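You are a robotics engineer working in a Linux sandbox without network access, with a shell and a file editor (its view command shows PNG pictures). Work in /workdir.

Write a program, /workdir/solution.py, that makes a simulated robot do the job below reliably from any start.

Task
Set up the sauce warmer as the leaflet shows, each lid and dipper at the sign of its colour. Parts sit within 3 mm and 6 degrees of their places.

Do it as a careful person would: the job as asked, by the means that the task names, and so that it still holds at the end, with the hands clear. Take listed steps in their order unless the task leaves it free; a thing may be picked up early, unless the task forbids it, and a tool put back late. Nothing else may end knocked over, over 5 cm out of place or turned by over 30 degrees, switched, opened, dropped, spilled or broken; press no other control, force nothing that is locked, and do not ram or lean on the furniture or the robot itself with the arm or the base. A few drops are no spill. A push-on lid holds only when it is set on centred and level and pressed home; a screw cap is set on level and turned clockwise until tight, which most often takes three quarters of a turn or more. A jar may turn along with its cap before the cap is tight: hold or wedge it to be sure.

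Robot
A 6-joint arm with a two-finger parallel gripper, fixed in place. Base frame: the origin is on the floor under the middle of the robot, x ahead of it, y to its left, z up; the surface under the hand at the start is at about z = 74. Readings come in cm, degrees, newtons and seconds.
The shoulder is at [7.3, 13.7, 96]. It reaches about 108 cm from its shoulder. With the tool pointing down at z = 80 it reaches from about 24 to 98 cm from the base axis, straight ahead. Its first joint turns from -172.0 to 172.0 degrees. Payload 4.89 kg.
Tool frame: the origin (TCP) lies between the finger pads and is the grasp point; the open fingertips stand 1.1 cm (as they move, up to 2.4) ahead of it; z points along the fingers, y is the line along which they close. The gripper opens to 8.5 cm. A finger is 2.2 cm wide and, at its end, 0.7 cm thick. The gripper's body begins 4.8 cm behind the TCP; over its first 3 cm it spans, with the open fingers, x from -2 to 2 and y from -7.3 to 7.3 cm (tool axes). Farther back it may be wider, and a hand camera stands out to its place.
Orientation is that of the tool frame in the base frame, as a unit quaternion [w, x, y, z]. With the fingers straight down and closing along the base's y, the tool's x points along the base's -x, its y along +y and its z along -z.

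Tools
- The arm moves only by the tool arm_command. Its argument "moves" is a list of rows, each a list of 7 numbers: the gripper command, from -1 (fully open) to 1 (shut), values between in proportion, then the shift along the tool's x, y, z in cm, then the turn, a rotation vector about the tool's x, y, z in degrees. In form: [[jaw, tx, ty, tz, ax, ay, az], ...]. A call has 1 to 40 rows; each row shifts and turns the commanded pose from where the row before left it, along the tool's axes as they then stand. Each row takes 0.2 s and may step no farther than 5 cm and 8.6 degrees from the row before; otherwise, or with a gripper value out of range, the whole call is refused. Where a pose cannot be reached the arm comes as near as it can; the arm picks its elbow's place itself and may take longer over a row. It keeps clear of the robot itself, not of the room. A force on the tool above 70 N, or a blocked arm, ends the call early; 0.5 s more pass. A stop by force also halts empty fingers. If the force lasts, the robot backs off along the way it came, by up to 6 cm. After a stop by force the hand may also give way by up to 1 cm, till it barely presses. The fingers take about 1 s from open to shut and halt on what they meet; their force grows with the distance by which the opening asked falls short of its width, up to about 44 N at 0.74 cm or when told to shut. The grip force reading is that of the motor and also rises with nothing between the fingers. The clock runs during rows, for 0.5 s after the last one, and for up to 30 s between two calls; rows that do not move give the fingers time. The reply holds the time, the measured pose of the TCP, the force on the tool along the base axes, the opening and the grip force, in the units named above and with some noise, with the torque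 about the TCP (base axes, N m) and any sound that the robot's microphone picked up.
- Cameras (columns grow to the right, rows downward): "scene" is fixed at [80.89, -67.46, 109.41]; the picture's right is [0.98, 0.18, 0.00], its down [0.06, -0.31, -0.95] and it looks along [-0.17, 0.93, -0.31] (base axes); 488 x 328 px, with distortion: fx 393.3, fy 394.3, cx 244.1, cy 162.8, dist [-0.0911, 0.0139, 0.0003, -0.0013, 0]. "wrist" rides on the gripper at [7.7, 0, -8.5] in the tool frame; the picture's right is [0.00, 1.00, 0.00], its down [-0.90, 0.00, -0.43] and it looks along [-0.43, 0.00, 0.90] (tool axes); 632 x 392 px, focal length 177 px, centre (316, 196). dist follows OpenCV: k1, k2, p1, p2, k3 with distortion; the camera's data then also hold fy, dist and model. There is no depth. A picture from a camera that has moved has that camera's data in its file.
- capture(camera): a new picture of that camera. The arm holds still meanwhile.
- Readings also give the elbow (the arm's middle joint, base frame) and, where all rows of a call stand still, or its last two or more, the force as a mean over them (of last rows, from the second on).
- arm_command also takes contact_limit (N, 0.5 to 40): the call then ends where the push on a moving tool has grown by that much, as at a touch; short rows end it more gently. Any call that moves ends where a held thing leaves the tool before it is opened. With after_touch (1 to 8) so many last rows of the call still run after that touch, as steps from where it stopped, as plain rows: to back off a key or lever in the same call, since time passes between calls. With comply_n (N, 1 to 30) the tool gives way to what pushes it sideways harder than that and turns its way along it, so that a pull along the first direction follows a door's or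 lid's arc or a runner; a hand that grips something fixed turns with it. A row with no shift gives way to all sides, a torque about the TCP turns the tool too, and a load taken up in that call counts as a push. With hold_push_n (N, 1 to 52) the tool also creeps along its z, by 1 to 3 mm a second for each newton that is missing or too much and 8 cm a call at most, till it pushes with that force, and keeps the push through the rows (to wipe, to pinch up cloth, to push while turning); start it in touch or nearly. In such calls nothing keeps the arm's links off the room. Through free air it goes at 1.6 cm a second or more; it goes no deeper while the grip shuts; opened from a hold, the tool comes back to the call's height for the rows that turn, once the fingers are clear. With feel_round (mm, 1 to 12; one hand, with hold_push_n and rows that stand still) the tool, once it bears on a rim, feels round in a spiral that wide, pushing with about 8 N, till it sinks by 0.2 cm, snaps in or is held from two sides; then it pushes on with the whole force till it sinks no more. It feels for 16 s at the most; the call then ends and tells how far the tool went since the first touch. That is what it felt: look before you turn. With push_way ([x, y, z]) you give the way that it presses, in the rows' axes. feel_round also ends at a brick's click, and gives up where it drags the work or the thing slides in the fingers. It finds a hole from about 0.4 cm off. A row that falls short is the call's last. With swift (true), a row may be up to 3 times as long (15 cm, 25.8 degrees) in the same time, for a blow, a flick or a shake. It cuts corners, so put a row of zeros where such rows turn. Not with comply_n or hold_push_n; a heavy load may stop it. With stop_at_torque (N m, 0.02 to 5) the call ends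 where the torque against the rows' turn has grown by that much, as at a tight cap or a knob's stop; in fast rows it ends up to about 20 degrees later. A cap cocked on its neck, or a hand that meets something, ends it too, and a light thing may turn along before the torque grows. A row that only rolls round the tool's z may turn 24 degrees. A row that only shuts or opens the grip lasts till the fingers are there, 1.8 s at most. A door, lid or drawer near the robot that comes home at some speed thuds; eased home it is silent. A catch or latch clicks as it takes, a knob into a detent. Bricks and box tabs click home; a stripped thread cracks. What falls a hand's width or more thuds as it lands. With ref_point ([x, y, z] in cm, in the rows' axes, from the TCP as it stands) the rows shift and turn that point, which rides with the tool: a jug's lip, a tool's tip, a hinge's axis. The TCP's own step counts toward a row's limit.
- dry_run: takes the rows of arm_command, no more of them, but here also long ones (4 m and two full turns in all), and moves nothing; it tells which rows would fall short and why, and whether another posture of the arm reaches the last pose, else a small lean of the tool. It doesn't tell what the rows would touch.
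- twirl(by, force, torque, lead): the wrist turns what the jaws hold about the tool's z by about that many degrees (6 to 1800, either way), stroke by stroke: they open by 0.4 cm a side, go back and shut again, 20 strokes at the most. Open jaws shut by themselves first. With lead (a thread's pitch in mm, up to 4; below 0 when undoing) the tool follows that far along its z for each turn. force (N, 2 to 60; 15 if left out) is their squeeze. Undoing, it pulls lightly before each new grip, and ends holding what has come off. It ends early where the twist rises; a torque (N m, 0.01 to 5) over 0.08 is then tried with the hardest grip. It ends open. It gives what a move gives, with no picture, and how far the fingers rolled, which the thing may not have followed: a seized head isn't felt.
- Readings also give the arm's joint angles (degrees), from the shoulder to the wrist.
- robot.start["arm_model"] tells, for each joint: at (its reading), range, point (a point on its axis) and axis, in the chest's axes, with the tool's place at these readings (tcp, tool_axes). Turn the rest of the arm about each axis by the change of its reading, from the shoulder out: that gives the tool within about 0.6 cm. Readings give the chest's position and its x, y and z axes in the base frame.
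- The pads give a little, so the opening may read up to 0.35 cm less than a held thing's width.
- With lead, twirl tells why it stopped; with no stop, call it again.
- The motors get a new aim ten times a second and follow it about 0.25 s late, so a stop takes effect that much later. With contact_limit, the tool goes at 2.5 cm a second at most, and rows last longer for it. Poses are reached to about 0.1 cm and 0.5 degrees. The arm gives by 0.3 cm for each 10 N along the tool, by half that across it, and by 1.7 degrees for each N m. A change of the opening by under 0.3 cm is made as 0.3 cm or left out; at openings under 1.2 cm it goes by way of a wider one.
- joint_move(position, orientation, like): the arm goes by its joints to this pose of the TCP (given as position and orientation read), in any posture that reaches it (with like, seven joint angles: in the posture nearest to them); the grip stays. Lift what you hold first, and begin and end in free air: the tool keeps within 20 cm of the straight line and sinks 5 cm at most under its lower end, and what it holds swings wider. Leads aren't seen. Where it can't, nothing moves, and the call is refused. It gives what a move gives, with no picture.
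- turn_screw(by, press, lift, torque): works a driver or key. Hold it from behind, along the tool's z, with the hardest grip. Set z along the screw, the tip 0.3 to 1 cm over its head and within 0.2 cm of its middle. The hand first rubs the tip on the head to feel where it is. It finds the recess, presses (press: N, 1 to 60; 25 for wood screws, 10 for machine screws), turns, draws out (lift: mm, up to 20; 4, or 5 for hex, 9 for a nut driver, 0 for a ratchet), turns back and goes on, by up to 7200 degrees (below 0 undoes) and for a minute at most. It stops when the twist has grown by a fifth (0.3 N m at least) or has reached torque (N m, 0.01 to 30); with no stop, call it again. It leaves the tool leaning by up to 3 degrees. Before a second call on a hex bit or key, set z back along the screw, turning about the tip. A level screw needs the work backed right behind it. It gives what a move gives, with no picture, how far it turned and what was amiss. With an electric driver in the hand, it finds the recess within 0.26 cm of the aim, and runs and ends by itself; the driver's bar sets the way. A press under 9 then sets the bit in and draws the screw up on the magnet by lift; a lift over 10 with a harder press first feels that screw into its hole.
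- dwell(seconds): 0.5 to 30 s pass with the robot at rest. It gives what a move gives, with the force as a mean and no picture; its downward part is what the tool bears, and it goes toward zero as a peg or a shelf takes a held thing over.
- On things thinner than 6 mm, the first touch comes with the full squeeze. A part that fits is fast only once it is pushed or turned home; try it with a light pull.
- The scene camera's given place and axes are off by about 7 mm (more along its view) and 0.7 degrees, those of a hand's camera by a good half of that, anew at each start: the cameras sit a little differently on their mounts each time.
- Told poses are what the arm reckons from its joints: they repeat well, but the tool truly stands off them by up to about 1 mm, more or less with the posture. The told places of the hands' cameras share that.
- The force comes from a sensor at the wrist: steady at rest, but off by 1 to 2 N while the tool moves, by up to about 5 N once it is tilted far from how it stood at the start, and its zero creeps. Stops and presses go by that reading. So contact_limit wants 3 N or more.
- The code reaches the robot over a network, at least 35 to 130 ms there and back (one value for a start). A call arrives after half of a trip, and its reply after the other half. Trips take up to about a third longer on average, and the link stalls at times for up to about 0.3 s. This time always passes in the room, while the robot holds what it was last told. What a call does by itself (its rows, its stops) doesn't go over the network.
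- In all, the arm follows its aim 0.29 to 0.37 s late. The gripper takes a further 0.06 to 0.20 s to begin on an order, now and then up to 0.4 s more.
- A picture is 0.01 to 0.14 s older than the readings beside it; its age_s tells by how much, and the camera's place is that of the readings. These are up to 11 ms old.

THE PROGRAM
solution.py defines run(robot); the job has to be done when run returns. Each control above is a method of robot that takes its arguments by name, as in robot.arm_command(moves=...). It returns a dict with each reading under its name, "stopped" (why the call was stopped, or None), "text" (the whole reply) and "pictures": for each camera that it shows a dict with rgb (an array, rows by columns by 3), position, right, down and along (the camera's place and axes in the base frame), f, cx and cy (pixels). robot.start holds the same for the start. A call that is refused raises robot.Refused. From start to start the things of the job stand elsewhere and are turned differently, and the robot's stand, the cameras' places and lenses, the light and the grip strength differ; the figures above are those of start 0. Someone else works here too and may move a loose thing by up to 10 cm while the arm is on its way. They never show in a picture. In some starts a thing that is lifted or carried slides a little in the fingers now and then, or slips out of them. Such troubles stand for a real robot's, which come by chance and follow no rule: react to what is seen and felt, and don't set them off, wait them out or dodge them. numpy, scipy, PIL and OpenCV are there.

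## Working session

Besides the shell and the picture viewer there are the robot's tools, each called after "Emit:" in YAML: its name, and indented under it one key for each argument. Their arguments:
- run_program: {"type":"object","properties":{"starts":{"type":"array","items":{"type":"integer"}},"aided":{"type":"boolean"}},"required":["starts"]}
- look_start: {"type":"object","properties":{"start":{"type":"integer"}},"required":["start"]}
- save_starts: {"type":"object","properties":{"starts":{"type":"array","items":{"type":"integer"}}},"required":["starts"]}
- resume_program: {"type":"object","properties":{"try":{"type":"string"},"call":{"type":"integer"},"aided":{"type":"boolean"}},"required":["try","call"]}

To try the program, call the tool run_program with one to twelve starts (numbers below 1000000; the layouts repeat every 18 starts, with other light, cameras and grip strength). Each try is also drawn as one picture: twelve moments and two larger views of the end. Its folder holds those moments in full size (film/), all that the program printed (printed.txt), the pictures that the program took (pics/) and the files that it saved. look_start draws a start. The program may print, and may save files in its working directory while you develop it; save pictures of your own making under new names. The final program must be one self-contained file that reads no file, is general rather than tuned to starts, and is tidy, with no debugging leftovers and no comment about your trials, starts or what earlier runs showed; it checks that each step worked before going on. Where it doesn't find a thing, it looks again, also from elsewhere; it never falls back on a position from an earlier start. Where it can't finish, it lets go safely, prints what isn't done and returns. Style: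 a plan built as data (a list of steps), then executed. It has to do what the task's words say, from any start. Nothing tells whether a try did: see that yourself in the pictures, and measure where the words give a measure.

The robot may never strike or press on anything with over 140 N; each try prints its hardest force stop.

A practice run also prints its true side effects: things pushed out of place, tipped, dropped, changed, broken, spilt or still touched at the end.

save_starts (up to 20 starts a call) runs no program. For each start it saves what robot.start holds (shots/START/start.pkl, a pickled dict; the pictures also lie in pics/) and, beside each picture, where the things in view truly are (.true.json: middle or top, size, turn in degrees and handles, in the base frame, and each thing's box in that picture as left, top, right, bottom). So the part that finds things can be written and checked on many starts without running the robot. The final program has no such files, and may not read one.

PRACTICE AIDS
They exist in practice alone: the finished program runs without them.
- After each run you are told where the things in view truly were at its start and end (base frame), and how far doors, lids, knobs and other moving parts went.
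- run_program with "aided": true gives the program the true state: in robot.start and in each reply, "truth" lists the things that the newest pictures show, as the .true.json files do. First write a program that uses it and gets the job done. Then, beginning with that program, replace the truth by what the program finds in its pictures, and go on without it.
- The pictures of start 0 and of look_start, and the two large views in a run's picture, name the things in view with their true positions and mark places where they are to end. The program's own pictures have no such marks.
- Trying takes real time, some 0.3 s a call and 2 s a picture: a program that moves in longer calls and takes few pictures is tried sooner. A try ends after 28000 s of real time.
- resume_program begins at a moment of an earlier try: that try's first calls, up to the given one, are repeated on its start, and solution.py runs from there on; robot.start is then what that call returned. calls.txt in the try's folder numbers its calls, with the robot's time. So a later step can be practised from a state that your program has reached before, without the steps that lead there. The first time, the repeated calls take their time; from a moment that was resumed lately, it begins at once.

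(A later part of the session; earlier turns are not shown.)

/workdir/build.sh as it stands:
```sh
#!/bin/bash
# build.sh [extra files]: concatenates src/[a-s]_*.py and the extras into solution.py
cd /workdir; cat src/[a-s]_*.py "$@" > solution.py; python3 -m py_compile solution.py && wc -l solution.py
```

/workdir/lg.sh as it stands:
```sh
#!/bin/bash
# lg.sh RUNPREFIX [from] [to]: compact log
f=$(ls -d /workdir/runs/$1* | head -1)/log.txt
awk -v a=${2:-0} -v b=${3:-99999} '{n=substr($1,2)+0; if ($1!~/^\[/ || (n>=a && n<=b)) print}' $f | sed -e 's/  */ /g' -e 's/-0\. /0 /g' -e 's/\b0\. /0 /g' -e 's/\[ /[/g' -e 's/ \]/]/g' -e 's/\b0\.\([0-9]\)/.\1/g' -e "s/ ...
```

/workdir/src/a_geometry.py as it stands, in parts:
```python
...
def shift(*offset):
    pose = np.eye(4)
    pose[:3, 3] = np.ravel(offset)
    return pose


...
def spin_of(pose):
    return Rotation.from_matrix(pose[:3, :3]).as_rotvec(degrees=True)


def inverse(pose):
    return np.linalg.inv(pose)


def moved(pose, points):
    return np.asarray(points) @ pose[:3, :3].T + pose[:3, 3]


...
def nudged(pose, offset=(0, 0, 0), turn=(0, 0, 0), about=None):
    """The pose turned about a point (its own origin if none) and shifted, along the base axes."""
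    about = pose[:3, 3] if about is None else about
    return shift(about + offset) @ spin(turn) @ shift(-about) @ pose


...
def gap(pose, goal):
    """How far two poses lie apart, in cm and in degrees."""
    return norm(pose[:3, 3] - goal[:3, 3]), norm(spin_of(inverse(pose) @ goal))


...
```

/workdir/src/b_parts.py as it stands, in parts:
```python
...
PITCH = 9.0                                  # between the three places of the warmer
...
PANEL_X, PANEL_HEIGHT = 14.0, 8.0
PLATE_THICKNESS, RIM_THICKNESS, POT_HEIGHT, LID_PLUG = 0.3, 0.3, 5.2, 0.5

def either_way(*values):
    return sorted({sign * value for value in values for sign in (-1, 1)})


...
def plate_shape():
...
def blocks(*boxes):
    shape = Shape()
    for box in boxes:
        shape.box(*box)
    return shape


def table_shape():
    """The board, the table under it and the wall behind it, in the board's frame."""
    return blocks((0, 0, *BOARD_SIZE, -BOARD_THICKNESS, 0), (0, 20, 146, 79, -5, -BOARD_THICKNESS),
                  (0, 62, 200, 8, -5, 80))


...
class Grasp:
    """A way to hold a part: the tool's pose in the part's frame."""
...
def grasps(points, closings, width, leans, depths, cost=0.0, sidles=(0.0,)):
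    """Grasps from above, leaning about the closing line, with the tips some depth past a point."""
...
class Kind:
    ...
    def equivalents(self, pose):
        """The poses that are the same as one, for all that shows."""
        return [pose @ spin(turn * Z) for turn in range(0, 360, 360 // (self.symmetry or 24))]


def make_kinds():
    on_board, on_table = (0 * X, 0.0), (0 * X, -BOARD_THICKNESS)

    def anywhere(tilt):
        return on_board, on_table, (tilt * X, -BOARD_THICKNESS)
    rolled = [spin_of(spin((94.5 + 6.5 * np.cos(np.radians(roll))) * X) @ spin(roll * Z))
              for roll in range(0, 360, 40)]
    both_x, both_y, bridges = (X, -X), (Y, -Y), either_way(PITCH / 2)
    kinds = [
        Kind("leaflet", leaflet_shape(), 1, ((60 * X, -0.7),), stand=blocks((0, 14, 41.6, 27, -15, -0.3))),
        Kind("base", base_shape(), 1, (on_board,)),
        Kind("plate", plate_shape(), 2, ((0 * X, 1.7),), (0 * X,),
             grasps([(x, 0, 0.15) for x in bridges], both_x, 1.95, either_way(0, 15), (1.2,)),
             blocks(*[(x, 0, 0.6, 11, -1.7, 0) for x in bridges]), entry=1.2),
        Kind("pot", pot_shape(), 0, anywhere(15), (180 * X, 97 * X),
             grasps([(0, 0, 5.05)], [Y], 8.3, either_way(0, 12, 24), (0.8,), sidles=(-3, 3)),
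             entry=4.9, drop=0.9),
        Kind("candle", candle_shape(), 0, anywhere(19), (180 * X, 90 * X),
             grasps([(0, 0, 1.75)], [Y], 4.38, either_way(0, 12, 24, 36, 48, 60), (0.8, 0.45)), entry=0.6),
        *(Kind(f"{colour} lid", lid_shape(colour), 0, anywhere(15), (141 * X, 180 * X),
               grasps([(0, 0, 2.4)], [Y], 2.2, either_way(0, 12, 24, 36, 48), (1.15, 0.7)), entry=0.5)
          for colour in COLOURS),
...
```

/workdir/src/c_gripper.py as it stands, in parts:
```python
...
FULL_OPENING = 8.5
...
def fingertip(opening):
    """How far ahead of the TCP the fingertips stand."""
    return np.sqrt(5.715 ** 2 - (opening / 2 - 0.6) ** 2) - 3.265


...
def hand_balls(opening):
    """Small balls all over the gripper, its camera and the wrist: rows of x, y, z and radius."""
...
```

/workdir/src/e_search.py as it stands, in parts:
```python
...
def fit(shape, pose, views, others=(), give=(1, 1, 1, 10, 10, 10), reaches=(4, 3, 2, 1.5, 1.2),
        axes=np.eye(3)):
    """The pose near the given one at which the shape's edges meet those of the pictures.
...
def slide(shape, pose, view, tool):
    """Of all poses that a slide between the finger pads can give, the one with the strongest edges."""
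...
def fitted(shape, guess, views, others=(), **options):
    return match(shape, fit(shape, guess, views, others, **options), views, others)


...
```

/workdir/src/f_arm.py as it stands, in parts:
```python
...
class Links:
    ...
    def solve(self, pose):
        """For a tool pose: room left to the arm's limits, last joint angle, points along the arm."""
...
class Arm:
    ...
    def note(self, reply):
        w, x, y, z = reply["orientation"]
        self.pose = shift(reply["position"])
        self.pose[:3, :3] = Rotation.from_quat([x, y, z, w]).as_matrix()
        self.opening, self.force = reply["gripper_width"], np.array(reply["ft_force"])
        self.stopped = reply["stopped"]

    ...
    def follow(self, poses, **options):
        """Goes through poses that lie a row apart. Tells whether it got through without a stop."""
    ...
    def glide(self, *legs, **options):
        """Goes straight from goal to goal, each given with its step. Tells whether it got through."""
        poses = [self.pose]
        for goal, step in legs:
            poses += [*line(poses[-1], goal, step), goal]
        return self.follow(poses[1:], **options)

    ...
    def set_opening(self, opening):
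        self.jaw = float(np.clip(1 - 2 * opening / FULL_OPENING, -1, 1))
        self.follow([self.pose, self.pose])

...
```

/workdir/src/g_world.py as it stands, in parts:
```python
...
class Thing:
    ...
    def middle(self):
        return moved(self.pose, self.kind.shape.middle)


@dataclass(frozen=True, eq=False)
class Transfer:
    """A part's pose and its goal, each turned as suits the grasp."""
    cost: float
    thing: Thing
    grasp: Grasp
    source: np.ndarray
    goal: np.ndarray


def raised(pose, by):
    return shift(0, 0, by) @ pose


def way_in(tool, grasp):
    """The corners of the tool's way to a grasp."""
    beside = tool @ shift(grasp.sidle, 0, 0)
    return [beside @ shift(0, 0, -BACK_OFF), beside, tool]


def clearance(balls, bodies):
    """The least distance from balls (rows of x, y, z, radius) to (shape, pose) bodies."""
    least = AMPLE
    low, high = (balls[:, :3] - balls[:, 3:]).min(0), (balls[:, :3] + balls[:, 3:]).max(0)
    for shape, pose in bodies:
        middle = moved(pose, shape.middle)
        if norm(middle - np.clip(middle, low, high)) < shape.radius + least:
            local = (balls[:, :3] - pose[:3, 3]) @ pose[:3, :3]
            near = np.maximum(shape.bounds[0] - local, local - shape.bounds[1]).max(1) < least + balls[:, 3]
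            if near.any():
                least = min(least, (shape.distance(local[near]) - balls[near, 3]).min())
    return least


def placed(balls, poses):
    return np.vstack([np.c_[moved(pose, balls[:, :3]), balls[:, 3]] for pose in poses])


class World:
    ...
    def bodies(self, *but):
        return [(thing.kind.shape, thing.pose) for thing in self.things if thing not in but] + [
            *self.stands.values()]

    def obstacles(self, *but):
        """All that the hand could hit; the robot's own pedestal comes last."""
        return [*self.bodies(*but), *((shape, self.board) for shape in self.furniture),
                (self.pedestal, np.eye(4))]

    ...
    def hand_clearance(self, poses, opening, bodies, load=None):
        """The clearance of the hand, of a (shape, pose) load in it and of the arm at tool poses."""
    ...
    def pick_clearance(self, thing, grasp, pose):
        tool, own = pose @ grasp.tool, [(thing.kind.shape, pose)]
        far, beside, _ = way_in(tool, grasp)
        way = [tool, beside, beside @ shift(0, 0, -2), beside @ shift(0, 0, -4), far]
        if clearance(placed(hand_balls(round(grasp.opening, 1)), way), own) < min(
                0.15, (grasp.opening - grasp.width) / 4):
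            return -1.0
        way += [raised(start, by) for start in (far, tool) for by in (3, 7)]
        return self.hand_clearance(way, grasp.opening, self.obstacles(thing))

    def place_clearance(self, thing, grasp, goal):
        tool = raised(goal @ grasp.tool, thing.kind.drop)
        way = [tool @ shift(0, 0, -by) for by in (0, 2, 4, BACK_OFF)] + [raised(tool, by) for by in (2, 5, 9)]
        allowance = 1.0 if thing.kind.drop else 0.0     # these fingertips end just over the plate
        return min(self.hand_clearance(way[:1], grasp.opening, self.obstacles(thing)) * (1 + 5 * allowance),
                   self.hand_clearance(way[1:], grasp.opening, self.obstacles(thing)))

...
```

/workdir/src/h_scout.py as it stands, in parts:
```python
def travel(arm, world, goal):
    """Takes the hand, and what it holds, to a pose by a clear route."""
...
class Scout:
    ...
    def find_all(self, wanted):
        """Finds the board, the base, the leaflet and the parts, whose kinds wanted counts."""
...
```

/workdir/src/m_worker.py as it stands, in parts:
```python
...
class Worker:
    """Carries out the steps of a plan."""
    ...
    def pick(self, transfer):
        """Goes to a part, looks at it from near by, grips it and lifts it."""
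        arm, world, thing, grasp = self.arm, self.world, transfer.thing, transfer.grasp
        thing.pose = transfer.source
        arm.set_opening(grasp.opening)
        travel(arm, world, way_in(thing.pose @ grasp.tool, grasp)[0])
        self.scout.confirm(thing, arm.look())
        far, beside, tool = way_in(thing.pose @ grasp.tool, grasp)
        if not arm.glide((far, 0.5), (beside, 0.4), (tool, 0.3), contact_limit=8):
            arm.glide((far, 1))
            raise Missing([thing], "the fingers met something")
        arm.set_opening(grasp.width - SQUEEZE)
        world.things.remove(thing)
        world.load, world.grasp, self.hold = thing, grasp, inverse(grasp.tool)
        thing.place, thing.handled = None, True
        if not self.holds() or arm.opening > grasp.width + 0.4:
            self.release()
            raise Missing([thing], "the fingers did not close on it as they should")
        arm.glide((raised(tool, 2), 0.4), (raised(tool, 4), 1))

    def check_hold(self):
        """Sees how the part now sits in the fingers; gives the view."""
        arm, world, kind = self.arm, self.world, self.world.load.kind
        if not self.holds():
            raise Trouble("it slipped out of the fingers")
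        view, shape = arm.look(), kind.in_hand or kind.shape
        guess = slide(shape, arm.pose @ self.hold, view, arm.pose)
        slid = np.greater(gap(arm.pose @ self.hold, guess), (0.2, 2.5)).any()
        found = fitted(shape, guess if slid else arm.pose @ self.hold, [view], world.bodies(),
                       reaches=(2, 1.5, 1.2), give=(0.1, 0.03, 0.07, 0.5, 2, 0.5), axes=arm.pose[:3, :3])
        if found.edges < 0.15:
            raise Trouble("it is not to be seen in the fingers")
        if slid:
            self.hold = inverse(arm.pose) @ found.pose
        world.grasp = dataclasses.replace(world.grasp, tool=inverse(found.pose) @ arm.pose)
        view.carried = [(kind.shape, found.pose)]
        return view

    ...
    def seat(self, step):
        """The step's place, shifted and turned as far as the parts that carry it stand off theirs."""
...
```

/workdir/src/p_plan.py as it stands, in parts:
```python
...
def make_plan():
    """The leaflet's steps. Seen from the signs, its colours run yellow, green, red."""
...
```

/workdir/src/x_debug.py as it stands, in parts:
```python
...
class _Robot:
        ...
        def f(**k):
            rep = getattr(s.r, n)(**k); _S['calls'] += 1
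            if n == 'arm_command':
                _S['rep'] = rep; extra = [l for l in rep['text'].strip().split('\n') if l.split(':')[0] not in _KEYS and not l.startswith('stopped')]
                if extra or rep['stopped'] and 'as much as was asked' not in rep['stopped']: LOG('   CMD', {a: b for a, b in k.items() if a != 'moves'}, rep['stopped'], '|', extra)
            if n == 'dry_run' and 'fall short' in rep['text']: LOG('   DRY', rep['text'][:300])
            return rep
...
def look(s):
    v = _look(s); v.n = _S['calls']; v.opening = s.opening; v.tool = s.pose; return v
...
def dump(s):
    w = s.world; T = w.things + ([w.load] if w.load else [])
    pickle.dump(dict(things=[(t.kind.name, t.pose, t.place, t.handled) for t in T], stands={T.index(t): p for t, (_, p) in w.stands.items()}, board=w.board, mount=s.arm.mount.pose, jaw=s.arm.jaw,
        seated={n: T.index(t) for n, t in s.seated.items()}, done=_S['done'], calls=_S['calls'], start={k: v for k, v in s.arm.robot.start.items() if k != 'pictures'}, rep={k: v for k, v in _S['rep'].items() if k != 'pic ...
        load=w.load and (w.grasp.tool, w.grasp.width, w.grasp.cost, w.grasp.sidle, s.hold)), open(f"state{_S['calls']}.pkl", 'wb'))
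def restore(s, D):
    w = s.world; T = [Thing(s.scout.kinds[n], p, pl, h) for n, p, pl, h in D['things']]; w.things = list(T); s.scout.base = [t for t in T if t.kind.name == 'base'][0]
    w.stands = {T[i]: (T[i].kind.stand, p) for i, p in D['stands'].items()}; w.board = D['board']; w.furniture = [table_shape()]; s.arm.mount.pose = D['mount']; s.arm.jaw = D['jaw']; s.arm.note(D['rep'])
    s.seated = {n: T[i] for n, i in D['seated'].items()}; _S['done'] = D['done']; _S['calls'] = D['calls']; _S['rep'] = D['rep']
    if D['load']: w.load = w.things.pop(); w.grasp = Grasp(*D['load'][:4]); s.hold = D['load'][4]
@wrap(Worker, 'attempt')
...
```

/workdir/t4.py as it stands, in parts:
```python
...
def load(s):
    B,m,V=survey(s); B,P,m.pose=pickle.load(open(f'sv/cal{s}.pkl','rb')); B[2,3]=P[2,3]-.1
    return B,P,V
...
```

Emit:
resume_program:
  try: "016_start4"
  call: 144

```text
start 4: the program ran to its end; ended at 446 s after 104 calls; force stops 0; side effects: none; picture: runs/019_start4/film.png
truly, at the start (base frame, cm): warmer base middle [59.9, 23.3, 77.0], turned -44.0 degrees; warming candle middle [57.6, -6.4, 76.1], turned 130.0 degrees; sauce pot middle [19.6, 37.5, 77.6], turned -44.0 degrees; yellow knob lid middle [83.2, -8.4, 76.6], turned -44.0 degrees; yellow dipper middle [85.6, 11.4, 82.0], turned -133.0 degrees; yellow dhal sign middle [67.5, -10.6, 77.2], turned -44.0 degrees; warming candle middle [36.4, 19.8, 76.1], turned -24.0 degrees; sauce pot middle [27.6, 45.7, 77.6], turned -44.0 degrees; green dipper middle [75.8, -4.4, 82.0], turned -165.0 degrees; green chutney sign middle [71.3, -6.6, 77.2], turned -44.0 degrees; warming candle middle [46.9, 18.1, 76.1], turned -141.0 degrees; sauce pot middle [36.9, 56.9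, 77.6], turned 76.0 degrees; red knob lid middle [78.1, -22.4, 76.4], turned 149.0 degrees; red dipper middle [79.4, 4.1, 82.0], turned -65.0 degrees; red sambal sign middle [61.0, -4.3, 77.2], turned -44.0 degrees; end panel middle [68.9, 2.7, 79.6], turned -44.0 degrees
truly, at the end (base frame, cm): warmer base middle [59.9, 23.3, 77.0], turned -44.0 degrees; warming candle middle [59.3, 22.5, 77.9], turned 160.0 degrees; sauce pot middle [19.6, 37.5, 77.6], turned -44.0 degrees; yellow knob lid middle [83.2, -8.4, 76.6], turned -44.0 degrees; yellow dipper middle [85.6, 11.4, 82.0], turned -133.0 degrees; yellow dhal sign middle [67.5, -10.6, 77.2], turned -44.0 degrees; warming candle middle [52.8, 28.9, 77.9], turned -25.0 degrees; sauce pot middle [27.6, 45.7, 77.6], turned -44.0 degrees; green knob lid middle [90.9, 5.7, 76.6], turned 55.0 degrees; green dipper middle [75.8, -4.4, 82.0], turned -165.0 degrees; green chutney sign middle [71.3, -6.6, 77.2], turned -44.0 degrees; warming candle middle [65.6, 16.3, 77.9], turned -110.0 degrees; sauce pot middle [36.9, 56.9, 77.6], turned 76.0 degrees; red knob lid middle [78.1, -22.4, 76.4], turned 149.0 degrees; red dipper middle [79.4, 4.1, 82.0], turned -65.0 degrees; red sambal sign middle [61.0, -4.3, 77.2], turned -44.0 degrees
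```

```bash
cd /workdir; cat runs/019_start4/exp.txt; tail -5 runs/019_start4/log.txt | cut -c1-200
```

```text
(4.5, 0, 0.3) 0 down t275.6 z-0.05 w3.2 g0.1 Fz0.93
  shut t278.3 z-0.05 w1.52 g22.8 Fz1.25 [153] e0.93 [0.02 0.03 0.  ] [ 0. -0. -0.]
  up1 [155] e0.58 [ 0.01 -0.11  0.11] [-4.7 -0.  -0.6] t282.5 z1.01 w1.56 g22.8 Fz-4.39
  up4 [158] e0.57 [ 0.01 -0.05 -0.12] [-5.6 -1.9 -0.6] t286.1 z3.99 w1.56 g22.5 Fz-4.04
  dwell [161] e0.57 [ 0.01 -0.05 -0.13] [-5.6 -1.8 -0.6] t293.7 z3.99 w1.56 g22.7 Fz-4.01
  dwell [164] e0.55 [-0.02 -0.06 -0.04] [-5.4 -1.9 -0.5] t301.2 z3.99 w1.56 g22.6 Fz-4.03
  set [167] e0.94 [0.   0.06 0.1 ] [-0.4 -0.2 -0.1] t306.9 z0.05 w1.52 g23.3 Fz-0.05
(4.5, 0, 0.3) 1.55 down t319.5 z-0.02 w3.2 g0.1 Fz1.07
  shut t322.2 z-0.02 w1.52 g0.3 Fz1.03 [179] e0.94 [-0.   -0.   -0.02] [0.  0.  0.1]
  up1 [181] e0.93 [-0.12  0.01  0.97] [0.2 0.1 0.1] t326.6 z0.96 w1.56 g1.2 Fz0.59
  up4 [184] e0.30 [ 0.64 -0.05  0.78] [-17.8  -2.   -3.2] t330.5 z4.00 w1.52 g0.1 Fz0.43
  dwell [187] e0.25 [ 0.62 -0.08  0.75] [-17.8  -2.1  -3. ] t337.9 z4.00 w1.52 g0.0 Fz0.37
  dwell [190] e0.29 [ 0.64 -0.12  0.76] [-18.1  -2.6  -3.1] t345.2 z4.00 w1.52 g0.0 Fz0.39
  set [193] e0.49 [0.18 0.23 0.75] [-0.1  3.8  0.1] t350.6 z1.23 w1.72 g3.8 Fz33.55
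(0, 4.15, 0.3) 0 down t366.3 z-0.01 w3.2 g0.0 Fz0.53
  shut t369.2 z-0.01 w0.96 g22.7 Fz1.24 [205] e0.86 [-0.05 -0.03  0.01] [0.1 0.2 0.1]
  up1 [207] e0.87 [-0.03 -0.03  0.04] [-5.3  0.1  0. ] t373.2 z0.85 w1.0 g22.8 Fz-3.62
  up4 [210] e0.73 [-0.04  0.04  0.24] [-25.6   0.4   0.1] t377.1 z4.15 w1.04 g23.6 Fz-1.84
  dwell [213] e0.72 [-0.06  0.04  0.25] [-25.5   0.4   0.1] t384.5 z4.15 w1.04 g22.9 Fz-1.82
  dwell [216] e0.73 [-0.02  0.05  0.2 ] [-25.5   0.1  -0.1] t391.9 z4.15 w1.04 g22.2 Fz-1.75
  set [219] e0.87 [-0.07 -0.04  0.32] [-0.5  0.3  0. ] t397.4 z0.31 w0.96 g23.1 Fz11.47
(0, 4.15, 0.3) 0.75 down t411.1 z-0.02 w3.24 g0.0 Fz0.63
  shut t413.8 z-0.03 w0.96 g19.2 Fz1.48 [231] e0.86 [-0.02 -0.03 -0.01] [ 0.1  0.3 -0. ]
  up1 [233] e0.87 [-0.03 -0.05  0.07] [-6.9 -0.1  0. ] t417.7 z1.06 w1.0 g20.0 Fz-2.41
  up4 [236] e0.73 [-0.02  0.04  0.15] [-25.2  -0.3  -0.1] t421.4 z4.03 w1.04 g20.7 Fz-1.34
  dwell [239] e0.73 [-0.01  0.03  0.17] [-24.9  -0.2  -0. ] t428.8 z4.02 w1.04 g21.0 Fz-1.41
  dwell [242] e0.74 [-0.04  0.02  0.24] [-24.6   0.    0.1] t436.1 z4.02 w1.04 g20.6 Fz-1.39
  set [245] e0.85 [-0.06 -0.02  0.37] [ 0.6  0.1 -0. ] t441.6 z0.34 w0.96 g19.8 Fz9.76
[248] END 258s real, cpu 13s, clock 446.2
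```

```bash
cd /workdir
cat > src/y_exp.py <<'EOF'

def _run(robot):
    W = Worker(robot); W.scout.find_all(None); arm, world = W.arm, W.world
    out = open('exp.txt', 'w', buffering=1)
    def F():
        arm.follow([arm.pose]*3); r = _S['rep']; return f"w{r['gripper_width']} g{r['grip_force']} F{np.array(r['mean force']) @ P0[:3,:3]} T{np.array(r['wrist_torque']) @ P0[:3,:3]}"
    def seen(b):
        v = arm.look(); at = moved(b, point)
        ms = [fitted(thing.kind.shape, nudged(b, dz * Z, a * P0[:3, 1], at), [v], [], give=(.3,.3,.5,5,5,5), reaches=(5,3,2,1.5)) for a in range(-18, 19, 6) for dz in (0, -.7)]
        m = max(ms, key=lambda m: m.edges)
        return m.pose, f"[{_S['calls']}] e{m.edges:.2f} {(moved(m.pose, point) - at) @ P0[:3,:3]} {(spin_of(m.pose @ inverse(P0)) @ P0[:3,:3]).round(1)}"
    thing = [t for t in world.things if t.kind.name == 'plate'][0]
    point, closing, w = (4.5, 0, .3), X, 1.55
    g = grasps([point], [closing], w, [0], (1.6,))[0]
    arm.set_opening(3.2)
    tool = thing.pose @ g.tool
    if arm.links.solve(tool)[0] < 3: g = grasps([point], [-closing], w, [0], (1.6,))[0]; tool = thing.pose @ g.tool
    travel(arm, world, tool @ shift(0, 0, -7))
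    v = arm.look(); P0 = thing.pose = fit(thing.kind.shape, thing.pose, [v], give=(1,1,.1,1,1,5), reaches=(12,9,6,4,3,2,1.5)); tool = thing.pose @ g.tool
    print('hover', F(), file=out)
    arm.glide((tool @ shift(0, 0, -6), 1), (tool, .4), contact_limit=8)
    arm.set_opening(0); print('shut', F(), file=out)
    up = raised(tool, 1.3); at = moved(P0, point) + 1.3 * Z
    arm.glide((up, .3)); print('up', F(), file=out)
    for a in (3, 6, 9, 12, 15, 18, 21, 25, 30, 35, 40, 45, 50):
        p = nudged(up, turn=-a * P0[:3, 1], about=at)
        arm.glide((p, .5)); print(a, F(), seen(raised(P0, 1.3))[1] if a in (9, 21, 35, 50) else '', file=out)
    pose, s = seen(raised(P0, 1.3)); hold = inverse(arm.pose) @ pose
    hi = raised(P0, 8) @ inverse(hold)
    arm.glide((raised(arm.pose, 2), .4), (hi, .6)); print('lifted', F(), seen(arm.pose @ hold)[1], file=out)
    for k in (1, 2, 3, 4.9):
        arm.follow([raised(hi, k), raised(hi, 2 * k), raised(hi, 2 * k), raised(hi, 2 * k), raised(hi, k), hi, hi, hi]); print('shaken', k, F(), seen(arm.pose @ hold)[1], file=out)
    for told in (1.0, 1.1, .7, 1.2):
        arm.set_opening(told); print('told', told, F(), seen(arm.pose @ hold)[1], file=out)
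EOF
./build.sh src/x_debug.py src/y_exp.py
```

```text
1794 solution.py
```

Emit:
resume_program:
  try: "016_start4"
  call: 144

```text
start 4: the program ran to its end; ended at 349 s after 68 calls; force stops 0; side effects: cw rack is still touched; picture: runs/020_start4/film.png
truly, at the start (base frame, cm): warmer base middle [59.9, 23.3, 77.0], turned -44.0 degrees; warming candle middle [57.6, -6.4, 76.1], turned 130.0 degrees; sauce pot middle [19.6, 37.5, 77.6], turned -44.0 degrees; yellow knob lid middle [83.2, -8.4, 76.6], turned -44.0 degrees; yellow dipper middle [85.6, 11.4, 82.0], turned -133.0 degrees; yellow dhal sign middle [67.5, -10.6, 77.2], turned -44.0 degrees; warming candle middle [36.4, 19.8, 76.1], turned -24.0 degrees; sauce pot middle [27.6, 45.7, 77.6], turned -44.0 degrees; green dipper middle [75.8, -4.4, 82.0], turned -165.0 degrees; green chutney sign middle [71.3, -6.6, 77.2], turned -44.0 degrees; warming candle middle [46.9, 18.1, 76.1], turned -141.0 degrees; sauce pot middle [36.9, 56.9, 77.6], turned 76.0 degrees; red knob lid middle [78.1, -22.4, 76.4], turned 149.0 degrees; red dipper middle [79.4, 4.1, 82.0], turned -65.0 degrees; red sambal sign middle [61.0, -4.3, 77.2], turned -44.0 degrees; end panel middle [68.9, 2.7, 79.6], turned -44.0 degrees
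truly, at the end (base frame, cm): warmer base middle [59.9, 23.3, 77.0], turned -44.0 degrees; warming candle middle [59.3, 22.5, 77.9], turned 160.0 degrees; sauce pot middle [19.6, 37.5, 77.6], turned -44.0 degrees; yellow knob lid middle [83.2, -8.4, 76.6], turned -44.0 degrees; yellow dipper middle [85.6, 11.4, 82.0], turned -133.0 degrees; sauce pot middle [27.6, 45.7, 77.6], turned -44.0 degrees; green dipper middle [75.8, -4.4, 82.0], turned -165.0 degrees; green chutney sign middle [71.3, -6.6, 77.2], turned -44.0 degrees; sauce pot middle [36.9, 56.9, 77.6], turned 76.0 degrees; end panel middle [49.2, 32.4, 81.4], turned -44.0 degrees; pot rack middle [37.4, 36.5, 84.4], turned 47.0 degrees; beige work board middle [55.4, 18.6, 75.3], turned -44.0 degrees; warmer leaflet middle [82.7, 39.2, 87.3], turned -46.0 degrees
```

```bash
cd /workdir; cat runs/020_start4/exp.txt | sed -e 's/  */ /g'; tail -5 runs/020_start4/log.txt | cut -c1-200
```

```text
hover w3.2 g0.0 F[0.72 0.1 0.59] T[-0.03 0.06 0.01]
shut w1.52 g22.8 F[ 0.36 -0.16 1.35] T[0.07 0.1 0.05]
up w1.56 g22.9 F[ 0.3 -0.49 -4.43] T[ 0.03 -0.13 -0.01]
3 w1.56 g22.6 F[ 0.32 -0.91 -3.47] T[ 0.13 -0.16 0. ] 
6 w1.56 g22.6 F[-0.36 -0.79 -2.29] T[0.09 0.08 0.02] 
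9 w1.52 g23.0 F[ 1.49 -0.46 0.08] T[ 0.1 0.26 -0.03] [161] e0.77 [-0.05 -0.1 -0.22] [-0.3 -7.1 -0.4]
12 w1.56 g23.1 F[ 1.11 -0.81 0.36] T[ 0.08 0.35 -0.01] 
15 w1.56 g22.4 F[-0.19 -0.62 -0.89] T[0.16 0.28 0.02] 
18 w1.56 g23.2 F[ 1.29 -0.85 -1.49] T[-0.08 0.24 -0.03] 
21 w1.6 g22.9 F[ 1.14 -0.33 -1.23] T[ 0.05 0.31 -0.05] [170] e0.86 [ 0.05 0.04 -0.04] [-0. -7.5 -0.1]
25 w1.56 g22.9 F[-0.13 -0.9 2.44] T[0.14 0.27 0.03] 
30 w1.56 g23.0 F[-1.9 0.66 3.91] T[ 0.08 0.18 -0.02] 
35 w1.56 g23.1 F[-6.65 -1.27 9.98] T[0.23 0.48 0.05] [177] e0.62 [0.15 0.02 0.09] [ 0.6 -5.7 -0.9]
40 w1.52 g22.7 F[-8.72 -3.4 14.21] T[0.14 0.3 0.06] 
45 w1.48 g23.0 F[-10.29 -2.3 17.48] T[0.1 0.28 0.08] 
50 w1.4 g23.3 F[-12.22 -0.85 19.85] T[0.21 0.3 0.1 ] [184] e0.60 [0.13 0.11 0.18] [-1.1 -5. -1.1]
lifted w1.4 g22.8 F[ 2.32 -2.45 -5.53] T[0.23 0. 0.17] [188] e0.86 [ 0.22 -0.02 -0.21] [ 1. -2.9 1.2]
shaken 1 w1.4 g22.9 F[ 2.61 -2.07 -4.86] T[0.19 0.09 0.18] [191] e0.87 [ 0.19 -0.05 -0.22] [ 0.6 -2.7 1.2]
shaken 2 w1.4 g22.4 F[ 2.07 -1.63 -5.36] T[0.18 0. 0.15] [194] e0.85 [ 0.2 -0.06 -0.2 ] [ 0.8 -2.3 1.2]
shaken 3 w1.4 g23.0 F[ 2.32 -1.8 -5.21] T[0.18 0.01 0.16] [197] e0.86 [ 0.2 -0.07 -0.21] [ 0.8 -2.6 1.2]
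shaken 4.9 w1.4 g22.6 F[ 2.71 -1.27 -4.82] T[0.12 0.1 0.08] [200] e0.86 [ 0.22 -0.07 -0.24] [ 0.9 -2.9 1.1]
told 1.0 w1.4 g22.6 F[ 2.73 -1.3 -4.81] T[0.11 0.1 0.06] [203] e0.86 [ 0.22 -0.07 -0.24] [ 0.8 -2.9 1.1]
told 1.1 w1.4 g22.5 F[ 2.73 -1.34 -4.79] T[0.14 0.09 0.08] [206] e0.86 [ 0.22 -0.07 -0.24] [ 0.9 -2.9 1.2]
told 0.7 w1.4 g22.6 F[ 2.76 -1.35 -4.81] T[0.12 0.08 0.07] [209] e0.87 [ 0.22 -0.07 -0.24] [ 0.8 -2.9 1.2]
told 1.2 w1.4 g22.8 F[ 2.77 -1.31 -4.84] T[0.12 0.15 0.08] [212] e0.86 [ 0.22 -0.07 -0.24] [ 0.8 -2.9 1.1]
[212] END 121s real, cpu 5s, clock 349.1
```

```bash
cd /workdir
python3 - <<'EOF'
import re
def sub(path, a, b, n=1):
    s = open(path).read(); assert s.count(a) >= 1, (path, a); open(path, 'w').write(s.replace(a, b) if n == 0 else s.replace(a, b, n))
P='src/b_parts.py'
sub(P, "PLATE_THICKNESS, RIM_THICKNESS, POT_HEIGHT, LID_PLUG = 0.3, 0.3, 5.2, 0.5", "PLATE_THICKNESS, RIM_THICKNESS, POT_HEIGHT, LID_PLUG = 0.5, 0.3, 5.2, 0.5")
sub(P, '''    cost: float
    sidle: float = 0.0      # the fingers come in from this far along the tool's x

    @property
    def opening(self):
        return min(self.width + 1.2, FULL_OPENING)
''', '''    cost: float
    sidle: float = 0.0              # the fingers come in from this far along the tool's x
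    wedging: tuple = ()             # the tool's poses from closing the fingers on, if it then leans over

    @property
    def first(self):
        """The tool's pose in which the fingers close."""
        return self.wedging[0] if self.wedging else self.tool

    @property
    def opening(self):
        return min(self.width + (0.8 if self.wedging else 1.2), FULL_OPENING)
''')
sub(P, '''@dataclass(frozen=True, eq=False)
class Kind:''', '''def wedge_grasps():
    """The plate is too wide for the fingers, and too heavy to stay level when pinched off its middle.

    So a bridge between its holes is pinched and raised and, while the far end still rests, the hand
    leans over until one finger is under the bridge and the other on top.
    """
    result = []
    for side in (-1, 1):
        bridge = np.array([side * PITCH / 2, 0, PLATE_THICKNESS / 2])
        for grasp in grasps([bridge], (X, -X), 1.45, [0], (1.35,)):
            path = grasp.tool, shift(2 * Z) @ grasp.tool, nudged(grasp.tool, 2 * Z, -54 * side * Y, bridge)
            result.append(Grasp(nudged(grasp.tool, turn=-45 * side * Y, about=bridge), grasp.width, 0, 0, path))
    return result


@dataclass(frozen=True, eq=False)
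class Kind:''')
sub(P, '''        Kind("plate", plate_shape(), 2, ((0 * X, 1.7),), (0 * X,),
             grasps([(x, 0, 0.15) for x in bridges], both_x, 1.95, either_way(0, 15), (1.2,)),
             blocks(*[(x, 0, 0.6, 11, -1.7, 0) for x in bridges]), entry=1.2),''',
'''        Kind("plate", plate_shape(), 2, ((0 * X, 1.5),), (0 * X,), wedge_grasps(),
             blocks(*[(x, 0, 0.6, 11, -1.5, 0) for x in either_way(PITCH / 2)]), entry=1.2),''')
sub(P, "both_x, both_y, bridges = (X, -X), (Y, -Y), either_way(PITCH / 2)", "both_x, both_y = (X, -X), (Y, -Y)")
G='src/g_world.py'
sub(G, '''def way_in(tool, grasp):
    """The corners of the tool's way to a grasp."""
    beside = tool @ shift(grasp.sidle, 0, 0)
''', '''def way_in(pose, grasp):
    """The corners of the tool's way to a grasp of a part at a pose."""
    tool = pose @ grasp.first
    beside = tool @ shift(grasp.sidle, 0, 0)
''')
sub(G, '''def clearance(balls''', '''def way_out(pose, grasp):
    """The corners of the tool's way as it lifts a part."""
    return [pose @ tool for tool in grasp.wedging[1:]] + [
        raised(pose @ grasp.tool, by) for by in ((5,) if grasp.wedging else (2, 4))]


def clearance(balls''')
sub(G, '''        tool, own = pose @ grasp.tool, [(thing.kind.shape, pose)]
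        far, beside, _ = way_in(tool, grasp)
''', '''        own, (far, beside, tool) = [(thing.kind.shape, pose)], way_in(pose, grasp)
''')
sub(G, '''        way += [raised(start, by) for start in (far, tool) for by in (3, 7)]
''', '''        way += way_out(pose, grasp)
        way += [raised(far, 3), raised(far, 7), raised(way[-1], 3)]
''')
M='src/m_worker.py'
sub(M, "way_in(thing.pose @ grasp.tool, grasp)", "way_in(thing.pose, grasp)", 0)
sub(M, "        arm.glide((raised(tool, 2), 0.4), (raised(tool, 4), 1))", "        arm.glide(*[(pose, 0.5) for pose in way_out(thing.pose, grasp)])")
sub(M, '''        guess = slide(shape, arm.pose @ self.hold, view, arm.pose)
        slid = np.greater(gap(arm.pose @ self.hold, guess), (0.2, 2.5)).any()
        found = fitted(shape, guess if slid else arm.pose @ self.hold, [view], world.bodies(),
                       reaches=(2, 1.5, 1.2), give=(0.1, 0.03, 0.07, 0.5, 2, 0.5), axes=arm.pose[:3, :3])
''', '''        if world.grasp.wedging:
            found = fitted(shape, arm.pose @ self.hold, [view], world.bodies(), give=(0.5, 0.5, 0.5, 5, 5, 5),
                           reaches=(10, 8, 6, 4, 3, 2, 1.5, 1.2))
            slid = True
        else:
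            guess = slide(shape, arm.pose @ self.hold, view, arm.pose)
            slid = np.greater(gap(arm.pose @ self.hold, guess), (0.2, 2.5)).any()
            found = fitted(shape, guess if slid else arm.pose @ self.hold, [view], world.bodies(),
                           reaches=(2, 1.5, 1.2), give=(0.1, 0.03, 0.07, 0.5, 2, 0.5), axes=arm.pose[:3, :3])
''')
D='src/x_debug.py'
sub(D, "load=w.load and (w.grasp.tool, w.grasp.width, w.grasp.cost, w.grasp.sidle, s.hold))", "load=w.load and (w.grasp.tool, w.grasp.width, w.grasp.cost, w.grasp.sidle, w.grasp.wedging, s.hold))")
sub(D, "w.grasp = Grasp(*D['load'][:4]); s.hold = D['load'][4]", "w.grasp = Grasp(*D['load'][:5]); s.hold = D['load'][5]")
EOF
python3 - <<'EOF'
import pickle, numpy as np
p='/workdir/runs/016_start4/state144.pkl'; D=pickle.load(open(p,'rb'))
print(D['done'])
for i,t in enumerate(D['things']):
    if t[0]=='plate': t[1][2,3]-=.2; D['stands'][i]=t[1]; print(t[1][2,3], D['board'][2,3])
pickle.dump(D,open('/workdir/runs/016_start4/state144b.pkl','wb'))
EOF
echo runs/016_start4/state144b.pkl > resume.txt; ./build.sh src/x_debug.py
```

```text
['left candle', 'middle candle', 'right candle', 'left panel', 'right panel']
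76.62706948363669 75.03802687421987
1792 solution.py
```

Emit:
resume_program:
  try: "016_start4"
  call: 144

```text
start 4: the program ran to its end; ended at 314 s after 48 calls; force stops 0; side effects: none; picture: runs/021_start4/film.png
truly, at the start (base frame, cm): warmer base middle [59.9, 23.3, 77.0], turned -44.0 degrees; warming candle middle [57.6, -6.4, 76.1], turned 130.0 degrees; sauce pot middle [19.6, 37.5, 77.6], turned -44.0 degrees; yellow knob lid middle [83.2, -8.4, 76.6], turned -44.0 degrees; yellow dipper middle [85.6, 11.4, 82.0], turned -133.0 degrees; yellow dhal sign middle [67.5, -10.6, 77.2], turned -44.0 degrees; warming candle middle [36.4, 19.8, 76.1], turned -24.0 degrees; sauce pot middle [27.6, 45.7, 77.6], turned -44.0 degrees; green dipper middle [75.8, -4.4, 82.0], turned -165.0 degrees; green chutney sign middle [71.3, -6.6, 77.2], turned -44.0 degrees; warming candle middle [46.9, 18.1, 76.1], turned -141.0 degrees; sauce pot middle [36.9, 56.9, 77.6], turned 76.0 degrees; red knob lid middle [78.1, -22.4, 76.4], turned 149.0 degrees; red dipper middle [79.4, 4.1, 82.0], turned -65.0 degrees; red sambal sign middle [61.0, -4.3, 77.2], turned -44.0 degrees; end panel middle [68.9, 2.7, 79.6], turned -44.0 degrees
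truly, at the end (base frame, cm): warmer base middle [59.9, 23.3, 77.0], turned -44.0 degrees; warming candle middle [59.3, 22.5, 77.9], turned 160.0 degrees; sauce pot middle [19.6, 37.5, 77.6], turned -44.0 degrees; yellow knob lid middle [83.2, -8.4, 76.6], turned -44.0 degrees; yellow dipper middle [85.6, 11.4, 82.0], turned -133.0 degrees; yellow dhal sign middle [67.5, -10.6, 77.2], turned -44.0 degrees; warming candle middle [52.8, 28.9, 77.9], turned -25.0 degrees; sauce pot middle [27.6, 45.7, 77.6], turned -44.0 degrees; green knob lid middle [90.9, 5.7, 76.6], turned 55.0 degrees; green dipper middle [75.8, -4.4, 82.0], turned -165.0 degrees; green chutney sign middle [71.3, -6.6, 77.2], turned -44.0 degrees; warming candle middle [65.6, 16.3, 77.9], turned -110.0 degrees; sauce pot middle [36.9, 56.9, 77.6], turned 76.0 degrees; red knob lid middle [78.1, -22.4, 76.4], turned 149.0 degrees; red dipper middle [79.4, 4.1, 82.0], turned -65.0 degrees; red sambal sign middle [61.0, -4.3, 77.2], turned -44.0 degrees
top plate: no grasp is clear
top plate: no grasp is clear
top plate: no grasp is clear
top plate: no grasp is clear
top plate: no grasp is clear
```

```bash
cd /workdir; ./lg.sh 021
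```

```text
[144] TROUBLE no grasp is clear
[156] search plate 1 ['e0.95 c1.0 s1.5'] 2s
[156] found again plate [-25.5 0 1.9] -> [-25.5 0 1.8] tilt 0
[156] TROUBLE no grasp is clear
[168] search plate 1 ['e0.94 c1.0 s1.5'] 1s
[168] found again plate [-25.5 0 1.8] -> [-25.5 0 1.8] tilt 0
[168] TROUBLE no grasp is clear
[180] search plate 1 ['e0.95 c1.0 s1.5'] 1s
[180] found again plate [-25.5 0 1.8] -> [-25.5 0 1.8] tilt 0
[180] TROUBLE no grasp is clear
[192] search plate 1 ['e0.95 c1.0 s1.5'] 2s
[192] found again plate [-25.5 0 1.8] -> [-25.5 0 1.8] tilt 0
[192] TROUBLE no grasp is clear
[192] too many troubles
[192] END 48s real, cpu 9s, clock 314.4
```

```bash
cd /workdir; cat > st.py <<'EOF'
# offline: W = state('runs/X/stateN.pkl')
from dev import *
class Fake:
    def __init__(s, start): s.start = start
def state(path):
    D = pickle.load(open('/workdir/' + path, 'rb')); s = Worker(Fake(D['start']))
    w = s.world; T = [Thing(s.scout.kinds[n], p, pl, h) for n, p, pl, h in D['things']]; w.things = list(T); s.scout.base = [t for t in T if t.kind.name == 'base'][0]
    w.stands = {T[i]: (T[i].kind.stand, p) for i, p in D['stands'].items()}; w.board = D['board']; w.furniture = [table_shape()]; s.arm.mount.pose = D['mount']; s.arm.jaw = D['jaw']; s.arm.note(D['rep'])
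    s.seated = {n: T[i] for n, i in D['seated'].items()}; s.done = D['done']
    if D['load']: w.load = w.things.pop(); w.grasp = Grasp(*D['load'][:5]); s.hold = D['load'][5]
    return s
def named(W, n): return [t for t in W.world.things if t.kind.name == n]
plan = {s.name: s for s in make_plan()}
EOF
cat > t12.py <<'EOF'
from st import *
W = state('runs/016_start4/state144b.pkl'); w = W.world; t = named(W, 'plate')[0]
for g in t.kind.grasps:
    p = t.pose; far, b, tool = way_in(p, g)
    print('own', clearance(placed(hand_balls(round(g.opening,1)), [tool]), [(t.kind.shape, p)]), [(round(w.links.solve(q)[0],1), round(w.hand_clearance([q], g.opening, w.obstacles(t)),2)) for q in [far, tool, *way_out(p, g)]], [round(w.place_clearance(t, g, q),2) for q in t.kind.equivalents(W.seat(plan['top plate']))])
EOF
python3 t12.py
```

```text
own 0.12648632295887063 [(np.float64(15.7), 3.0), (np.float64(14.0), np.float64(0.53)), (np.float64(14.4), np.float64(1.22)), (np.float64(17.5), np.float64(-0.03)), (np.float64(17.7), 3.0)] [3.0, 3.0]
own 0.12648632295887063 [(np.float64(15.7), 3.0), (np.float64(14.0), np.float64(0.53)), (np.float64(14.4), np.float64(1.22)), (np.float64(17.5), np.float64(-0.03)), (np.float64(17.7), np.float64(2.59))] [3.0, 3.0]
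own 0.12648632295886664 [(np.float64(20.0), 3.0), (np.float64(20.0), np.float64(0.51)), (np.float64(20.0), np.float64(1.22)), (np.float64(7.1), np.float64(-0.03)), (np.float64(6.8), 3.0)] [3.0, 3.0]
own 0.12648632295886664 [(np.float64(20.0), 3.0), (np.float64(20.0), np.float64(0.51)), (np.float64(20.0), np.float64(1.22)), (np.float64(7.1), np.float64(-0.03)), (np.float64(6.8), 3.0)] [3.0, 3.0]
```

```bash
cd /workdir; cat > ed.py <<'EOF'
def sub(path, a, b, n=1):
    path = '/workdir/src/' + [f for f in sorted(__import__('os').listdir('/workdir/src')) if f.startswith(path)][0]
    s = open(path).read(); assert s.count(a) >= 1, (path, a); assert n == 0 or s.count(a) == 1, ('ambiguous', path, a); open(path, 'w').write(s.replace(a, b))
EOF
python3 - <<'EOF'
from ed import sub
sub('b_', "path = grasp.tool, shift(2 * Z) @ grasp.tool, nudged(grasp.tool, 2 * Z, -54 * side * Y, bridge)", "path = [nudged(grasp.tool, lift * Z, -lean * side * Y, bridge) for lift, lean in ((0, 0), (2.4, 0), (2.4, 55))]")
sub('b_', "(0.8 if self.wedging else 1.2)", "(0.95 if self.wedging else 1.2)")
sub('g_', '''        way += way_out(pose, grasp)
        way += [raised(far, 3), raised(far, 7), raised(way[-1], 3)]
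        return self.hand_clearance(way, grasp.opening, self.obstacles(thing))
''', '''        out, obstacles = way_out(pose, grasp), self.obstacles(thing)
        return min(self.hand_clearance([*way, raised(far, 3), raised(far, 7)], grasp.opening, obstacles),
                   self.hand_clearance([*out, raised(out[-1], 3)], grasp.width, obstacles))
''')
EOF
python3 t12.py | sed 's/np.float64//g'; ./build.sh src/x_debug.py
```

```text
own 0.22149457381477822 [((15.7), 3.0), ((14.0), (0.54)), ((14.5), (1.61)), ((17.5), (0.3)), ((17.7), (2.94))] [3.0, 3.0]
own 0.22149457381477822 [((15.7), 3.0), ((14.0), (0.54)), ((14.5), (1.61)), ((17.5), (0.3)), ((17.7), (2.59))] [3.0, 3.0]
own 0.22149457381478044 [((20.0), 3.0), ((20.0), (0.52)), ((20.0), (1.61)), ((7.0), (0.3)), ((6.8), (2.94))] [3.0, 3.0]
own 0.22149457381478044 [((20.0), 3.0), ((20.0), (0.52)), ((20.0), (1.61)), ((7.0), (0.3)), ((6.8), (2.94))] [3.0, 3.0]
1792 solution.py
```

Emit:
resume_program:
  try: "016_start4"
  call: 144

```text
start 4: the program ran to its end; ended at 341 s after 57 calls; force stops 0; side effects: none; picture: runs/022_start4/film.png
truly, at the start (base frame, cm): warmer base middle [59.9, 23.3, 77.0], turned -44.0 degrees; warming candle middle [57.6, -6.4, 76.1], turned 130.0 degrees; sauce pot middle [19.6, 37.5, 77.6], turned -44.0 degrees; yellow knob lid middle [83.2, -8.4, 76.6], turned -44.0 degrees; yellow dipper middle [85.6, 11.4, 82.0], turned -133.0 degrees; yellow dhal sign middle [67.5, -10.6, 77.2], turned -44.0 degrees; warming candle middle [36.4, 19.8, 76.1], turned -24.0 degrees; sauce pot middle [27.6, 45.7, 77.6], turned -44.0 degrees; green dipper middle [75.8, -4.4, 82.0], turned -165.0 degrees; green chutney sign middle [71.3, -6.6, 77.2], turned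 -44.0 degrees; warming candle middle [46.9, 18.1, 76.1], turned -141.0 degrees; sauce pot middle [36.9, 56.9, 77.6], turned 76.0 degrees; red knob lid middle [78.1, -22.4, 76.4], turned 149.0 degrees; red dipper middle [79.4, 4.1, 82.0], turned -65.0 degrees; red sambal sign middle [61.0, -4.3, 77.2], turned -44.0 degrees; end panel middle [68.9, 2.7, 79.6], turned -44.0 degrees
truly, at the end (base frame, cm): warmer base middle [59.9, 23.3, 77.0], turned -44.0 degrees; warming candle middle [59.3, 22.5, 77.9], turned 160.0 degrees; sauce pot middle [19.6, 37.5, 77.6], turned -44.0 degrees; yellow knob lid middle [83.2, -8.4, 76.6], turned -44.0 degrees; yellow dipper middle [85.6, 11.4, 82.0], turned -133.0 degrees; yellow dhal sign middle [67.5, -10.6, 77.2], turned -44.0 degrees; warming candle middle [52.8, 28.9, 77.9], turned -25.0 degrees; sauce pot middle [27.6, 45.7, 77.6], turned -44.0 degrees; green knob lid middle [90.9, 5.7, 76.6], turned 55.0 degrees; green dipper middle [75.8, -4.4, 82.0], turned -165.0 degrees; green chutney sign middle [71.3, -6.6, 77.2], turned -44.0 degrees; warming candle middle [65.6, 16.3, 77.9], turned -110.0 degrees; sauce pot middle [36.9, 56.9, 77.6], turned 76.0 degrees; red knob lid middle [78.1, -22.4, 76.4], turned 149.0 degrees; red dipper middle [79.4, 4.1, 82.0], turned -65.0 degrees; red sambal sign middle [61.0, -4.3, 77.2], turned -44.0 degrees
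top plate: it slipped out of the fingers
top plate: no grasp is clear
top plate: no grasp is clear
top plate: no grasp is clear
top plate: no grasp is clear
```

```bash
cd /workdir; ./lg.sh 022
```

```text
[144] top plate: pick at [-25.5 0 1.9] tilt 0 cost 3.7 w1.45 lean 45/45 clr .5/3.0
[151] CMD {} stopped in row 35: the held thing left the tool| []
[151] TROUBLE it slipped out of the fingers
[165] search plate 1 ['e0.95 c1.0 s1.5'] 1s
[165] found again plate [-25.5 -.1 3.6] -> [-25.5 -1.6 1.8] tilt 0
[165] TROUBLE no grasp is clear
[177] search plate 1 ['e0.94 c1.0 s1.5'] 1s
[177] found again plate [-25.5 -1.6 1.8] -> [-25.5 -1.6 1.9] tilt 0
[177] TROUBLE no grasp is clear
[189] search plate 1 ['e0.94 c1.0 s1.5'] 2s
[189] found again plate [-25.5 -1.6 1.9] -> [-25.5 -1.6 1.8] tilt 0
[189] TROUBLE no grasp is clear
[201] search plate 1 ['e0.94 c1.0 s1.5'] 1s
[201] found again plate [-25.5 -1.6 1.8] -> [-25.5 -1.6 1.8] tilt 0
[201] TROUBLE no grasp is clear
[201] too many troubles
[201] END 77s real, cpu 9s, clock 340.7
```

```bash
cd /workdir; cat > src/y_exp.py <<'EOF'

def _run(robot):
    W = Worker(robot); W.scout.find_all(None); arm, world = W.arm, W.world
    out = open('exp.txt', 'w', buffering=1)
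    def F():
        arm.follow([arm.pose]*2); r = _S['rep']; return f"w{r['gripper_width']} F{np.array(r['mean force']) @ P0[:3,:3]}"
    def seen(b):
        v = arm.look(); at = moved(b, point)
        ms = [fitted(thing.kind.shape, nudged(b, dz * Z, a * P0[:3, 1], at), [v], [], give=(.3,.3,.5,5,5,5), reaches=(5,3,2,1.5)) for a in range(-18, 7, 6) for dz in (0, -.7)]
        m = max(ms, key=lambda m: m.edges); T = inverse(arm.pose) @ m.pose
        c = fingertip(1.5) - moved(T, [(3.74, 0, 0), (5.26, 0, .5)])[:, 2]
        return m.pose, f"[{_S['calls']}] e{m.edges:.2f} fromtip {c} x {moved(T, point)[0]:.2f} {(spin_of(m.pose @ inverse(P0)) @ P0[:3,:3]).round(1)}"
    thing = [t for t in world.things if t.kind.name == 'plate'][0]
    point, closing, w = (4.5, 0, .25), X, 1.45
    g = grasps([point], [closing], w, [0], (1.35,))[0]
    arm.set_opening(2.4)
    tool = thing.pose @ g.tool
    if arm.links.solve(tool)[0] < 3: g = grasps([point], [-closing], w, [0], (1.35,))[0]; tool = thing.pose @ g.tool
    travel(arm, world, tool @ shift(0, 0, -7))
    v = arm.look(); P0 = thing.pose = fit(thing.kind.shape, thing.pose, [v], give=(1,1,.1,1,1,5), reaches=(12,9,6,4,3,2,1.5)); tool = thing.pose @ g.tool
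    arm.glide((tool @ shift(0, 0, -6), 1), (tool, .4), contact_limit=8)
    arm.set_opening(0.65); print('shut', F(), seen(P0)[1], file=out)
    L = 2.4; up = raised(tool, L); at = moved(P0, point) + L * Z
    arm.glide((up, .5)); print('up', F(), seen(raised(P0, L))[1], file=out)
    for a in (15, 25, 35, 42, 47, 51, 55, 58):
        p = nudged(up, turn=-a * P0[:3, 1], about=at)
        arm.glide((p, .5)); print(a, F(), seen(raised(P0, L))[1], file=out)
    hi = nudged(tool, 5 * Z, -45 * P0[:3, 1], moved(P0, point))
    arm.glide((hi, .5)); print('lifted', F(), seen(raised(P0, 5))[1], file=out)
EOF
./build.sh src/x_debug.py src/y_exp.py
```

```text
1821 solution.py
```

Emit:
resume_program:
  try: "016_start4"
  call: 144

```text
start 4: the program ran to its end; ended at 308 s after 38 calls; force stops 0; side effects: none; picture: runs/023_start4/film.png
truly, at the start (base frame, cm): warmer base middle [59.9, 23.3, 77.0], turned -44.0 degrees; warming candle middle [57.6, -6.4, 76.1], turned 130.0 degrees; sauce pot middle [19.6, 37.5, 77.6], turned -44.0 degrees; yellow knob lid middle [83.2, -8.4, 76.6], turned -44.0 degrees; yellow dipper middle [85.6, 11.4, 82.0], turned -133.0 degrees; yellow dhal sign middle [67.5, -10.6, 77.2], turned -44.0 degrees; warming candle middle [36.4, 19.8, 76.1], turned -24.0 degrees; sauce pot middle [27.6, 45.7, 77.6], turned -44.0 degrees; green dipper middle [75.8, -4.4, 82.0], turned -165.0 degrees; green chutney sign middle [71.3, -6.6, 77.2], turned -44.0 degrees; warming candle middle [46.9, 18.1, 76.1], turned -141.0 degrees; sauce pot middle [36.9, 56.9, 77.6], turned 76.0 degrees; red knob lid middle [78.1, -22.4, 76.4], turned 149.0 degrees; red dipper middle [79.4, 4.1, 82.0], turned -65.0 degrees; red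 sambal sign middle [61.0, -4.3, 77.2], turned -44.0 degrees; end panel middle [68.9, 2.7, 79.6], turned -44.0 degrees
truly, at the end (base frame, cm): warmer base middle [59.9, 23.3, 77.0], turned -44.0 degrees; sauce pot middle [19.6, 37.5, 77.6], turned -44.0 degrees; yellow knob lid middle [83.2, -8.4, 76.6], turned -44.0 degrees; yellow dipper middle [85.6, 11.4, 82.0], turned -133.0 degrees; sauce pot middle [27.6, 45.7, 77.6], turned -44.0 degrees; green dipper middle [75.8, -4.4, 82.0], turned -165.0 degrees; green chutney sign middle [71.3, -6.6, 77.2], turned -44.0 degrees; sauce pot middle [36.9, 56.9, 77.6], turned 76.0 degrees; red dipper middle [79.4, 4.1, 82.0], turned -65.0 degrees; end panel middle [49.2, 32.4, 81.4], turned -44.0 degrees; pot rack middle [38.3, 37.7, 76.8], turned 46.0 degrees; beige work board middle [55.4, 18.6, 75.3], turned -44.0 degrees; warmer leaflet middle [82.7, 39.2, 87.3], turned -46.0 degrees
```

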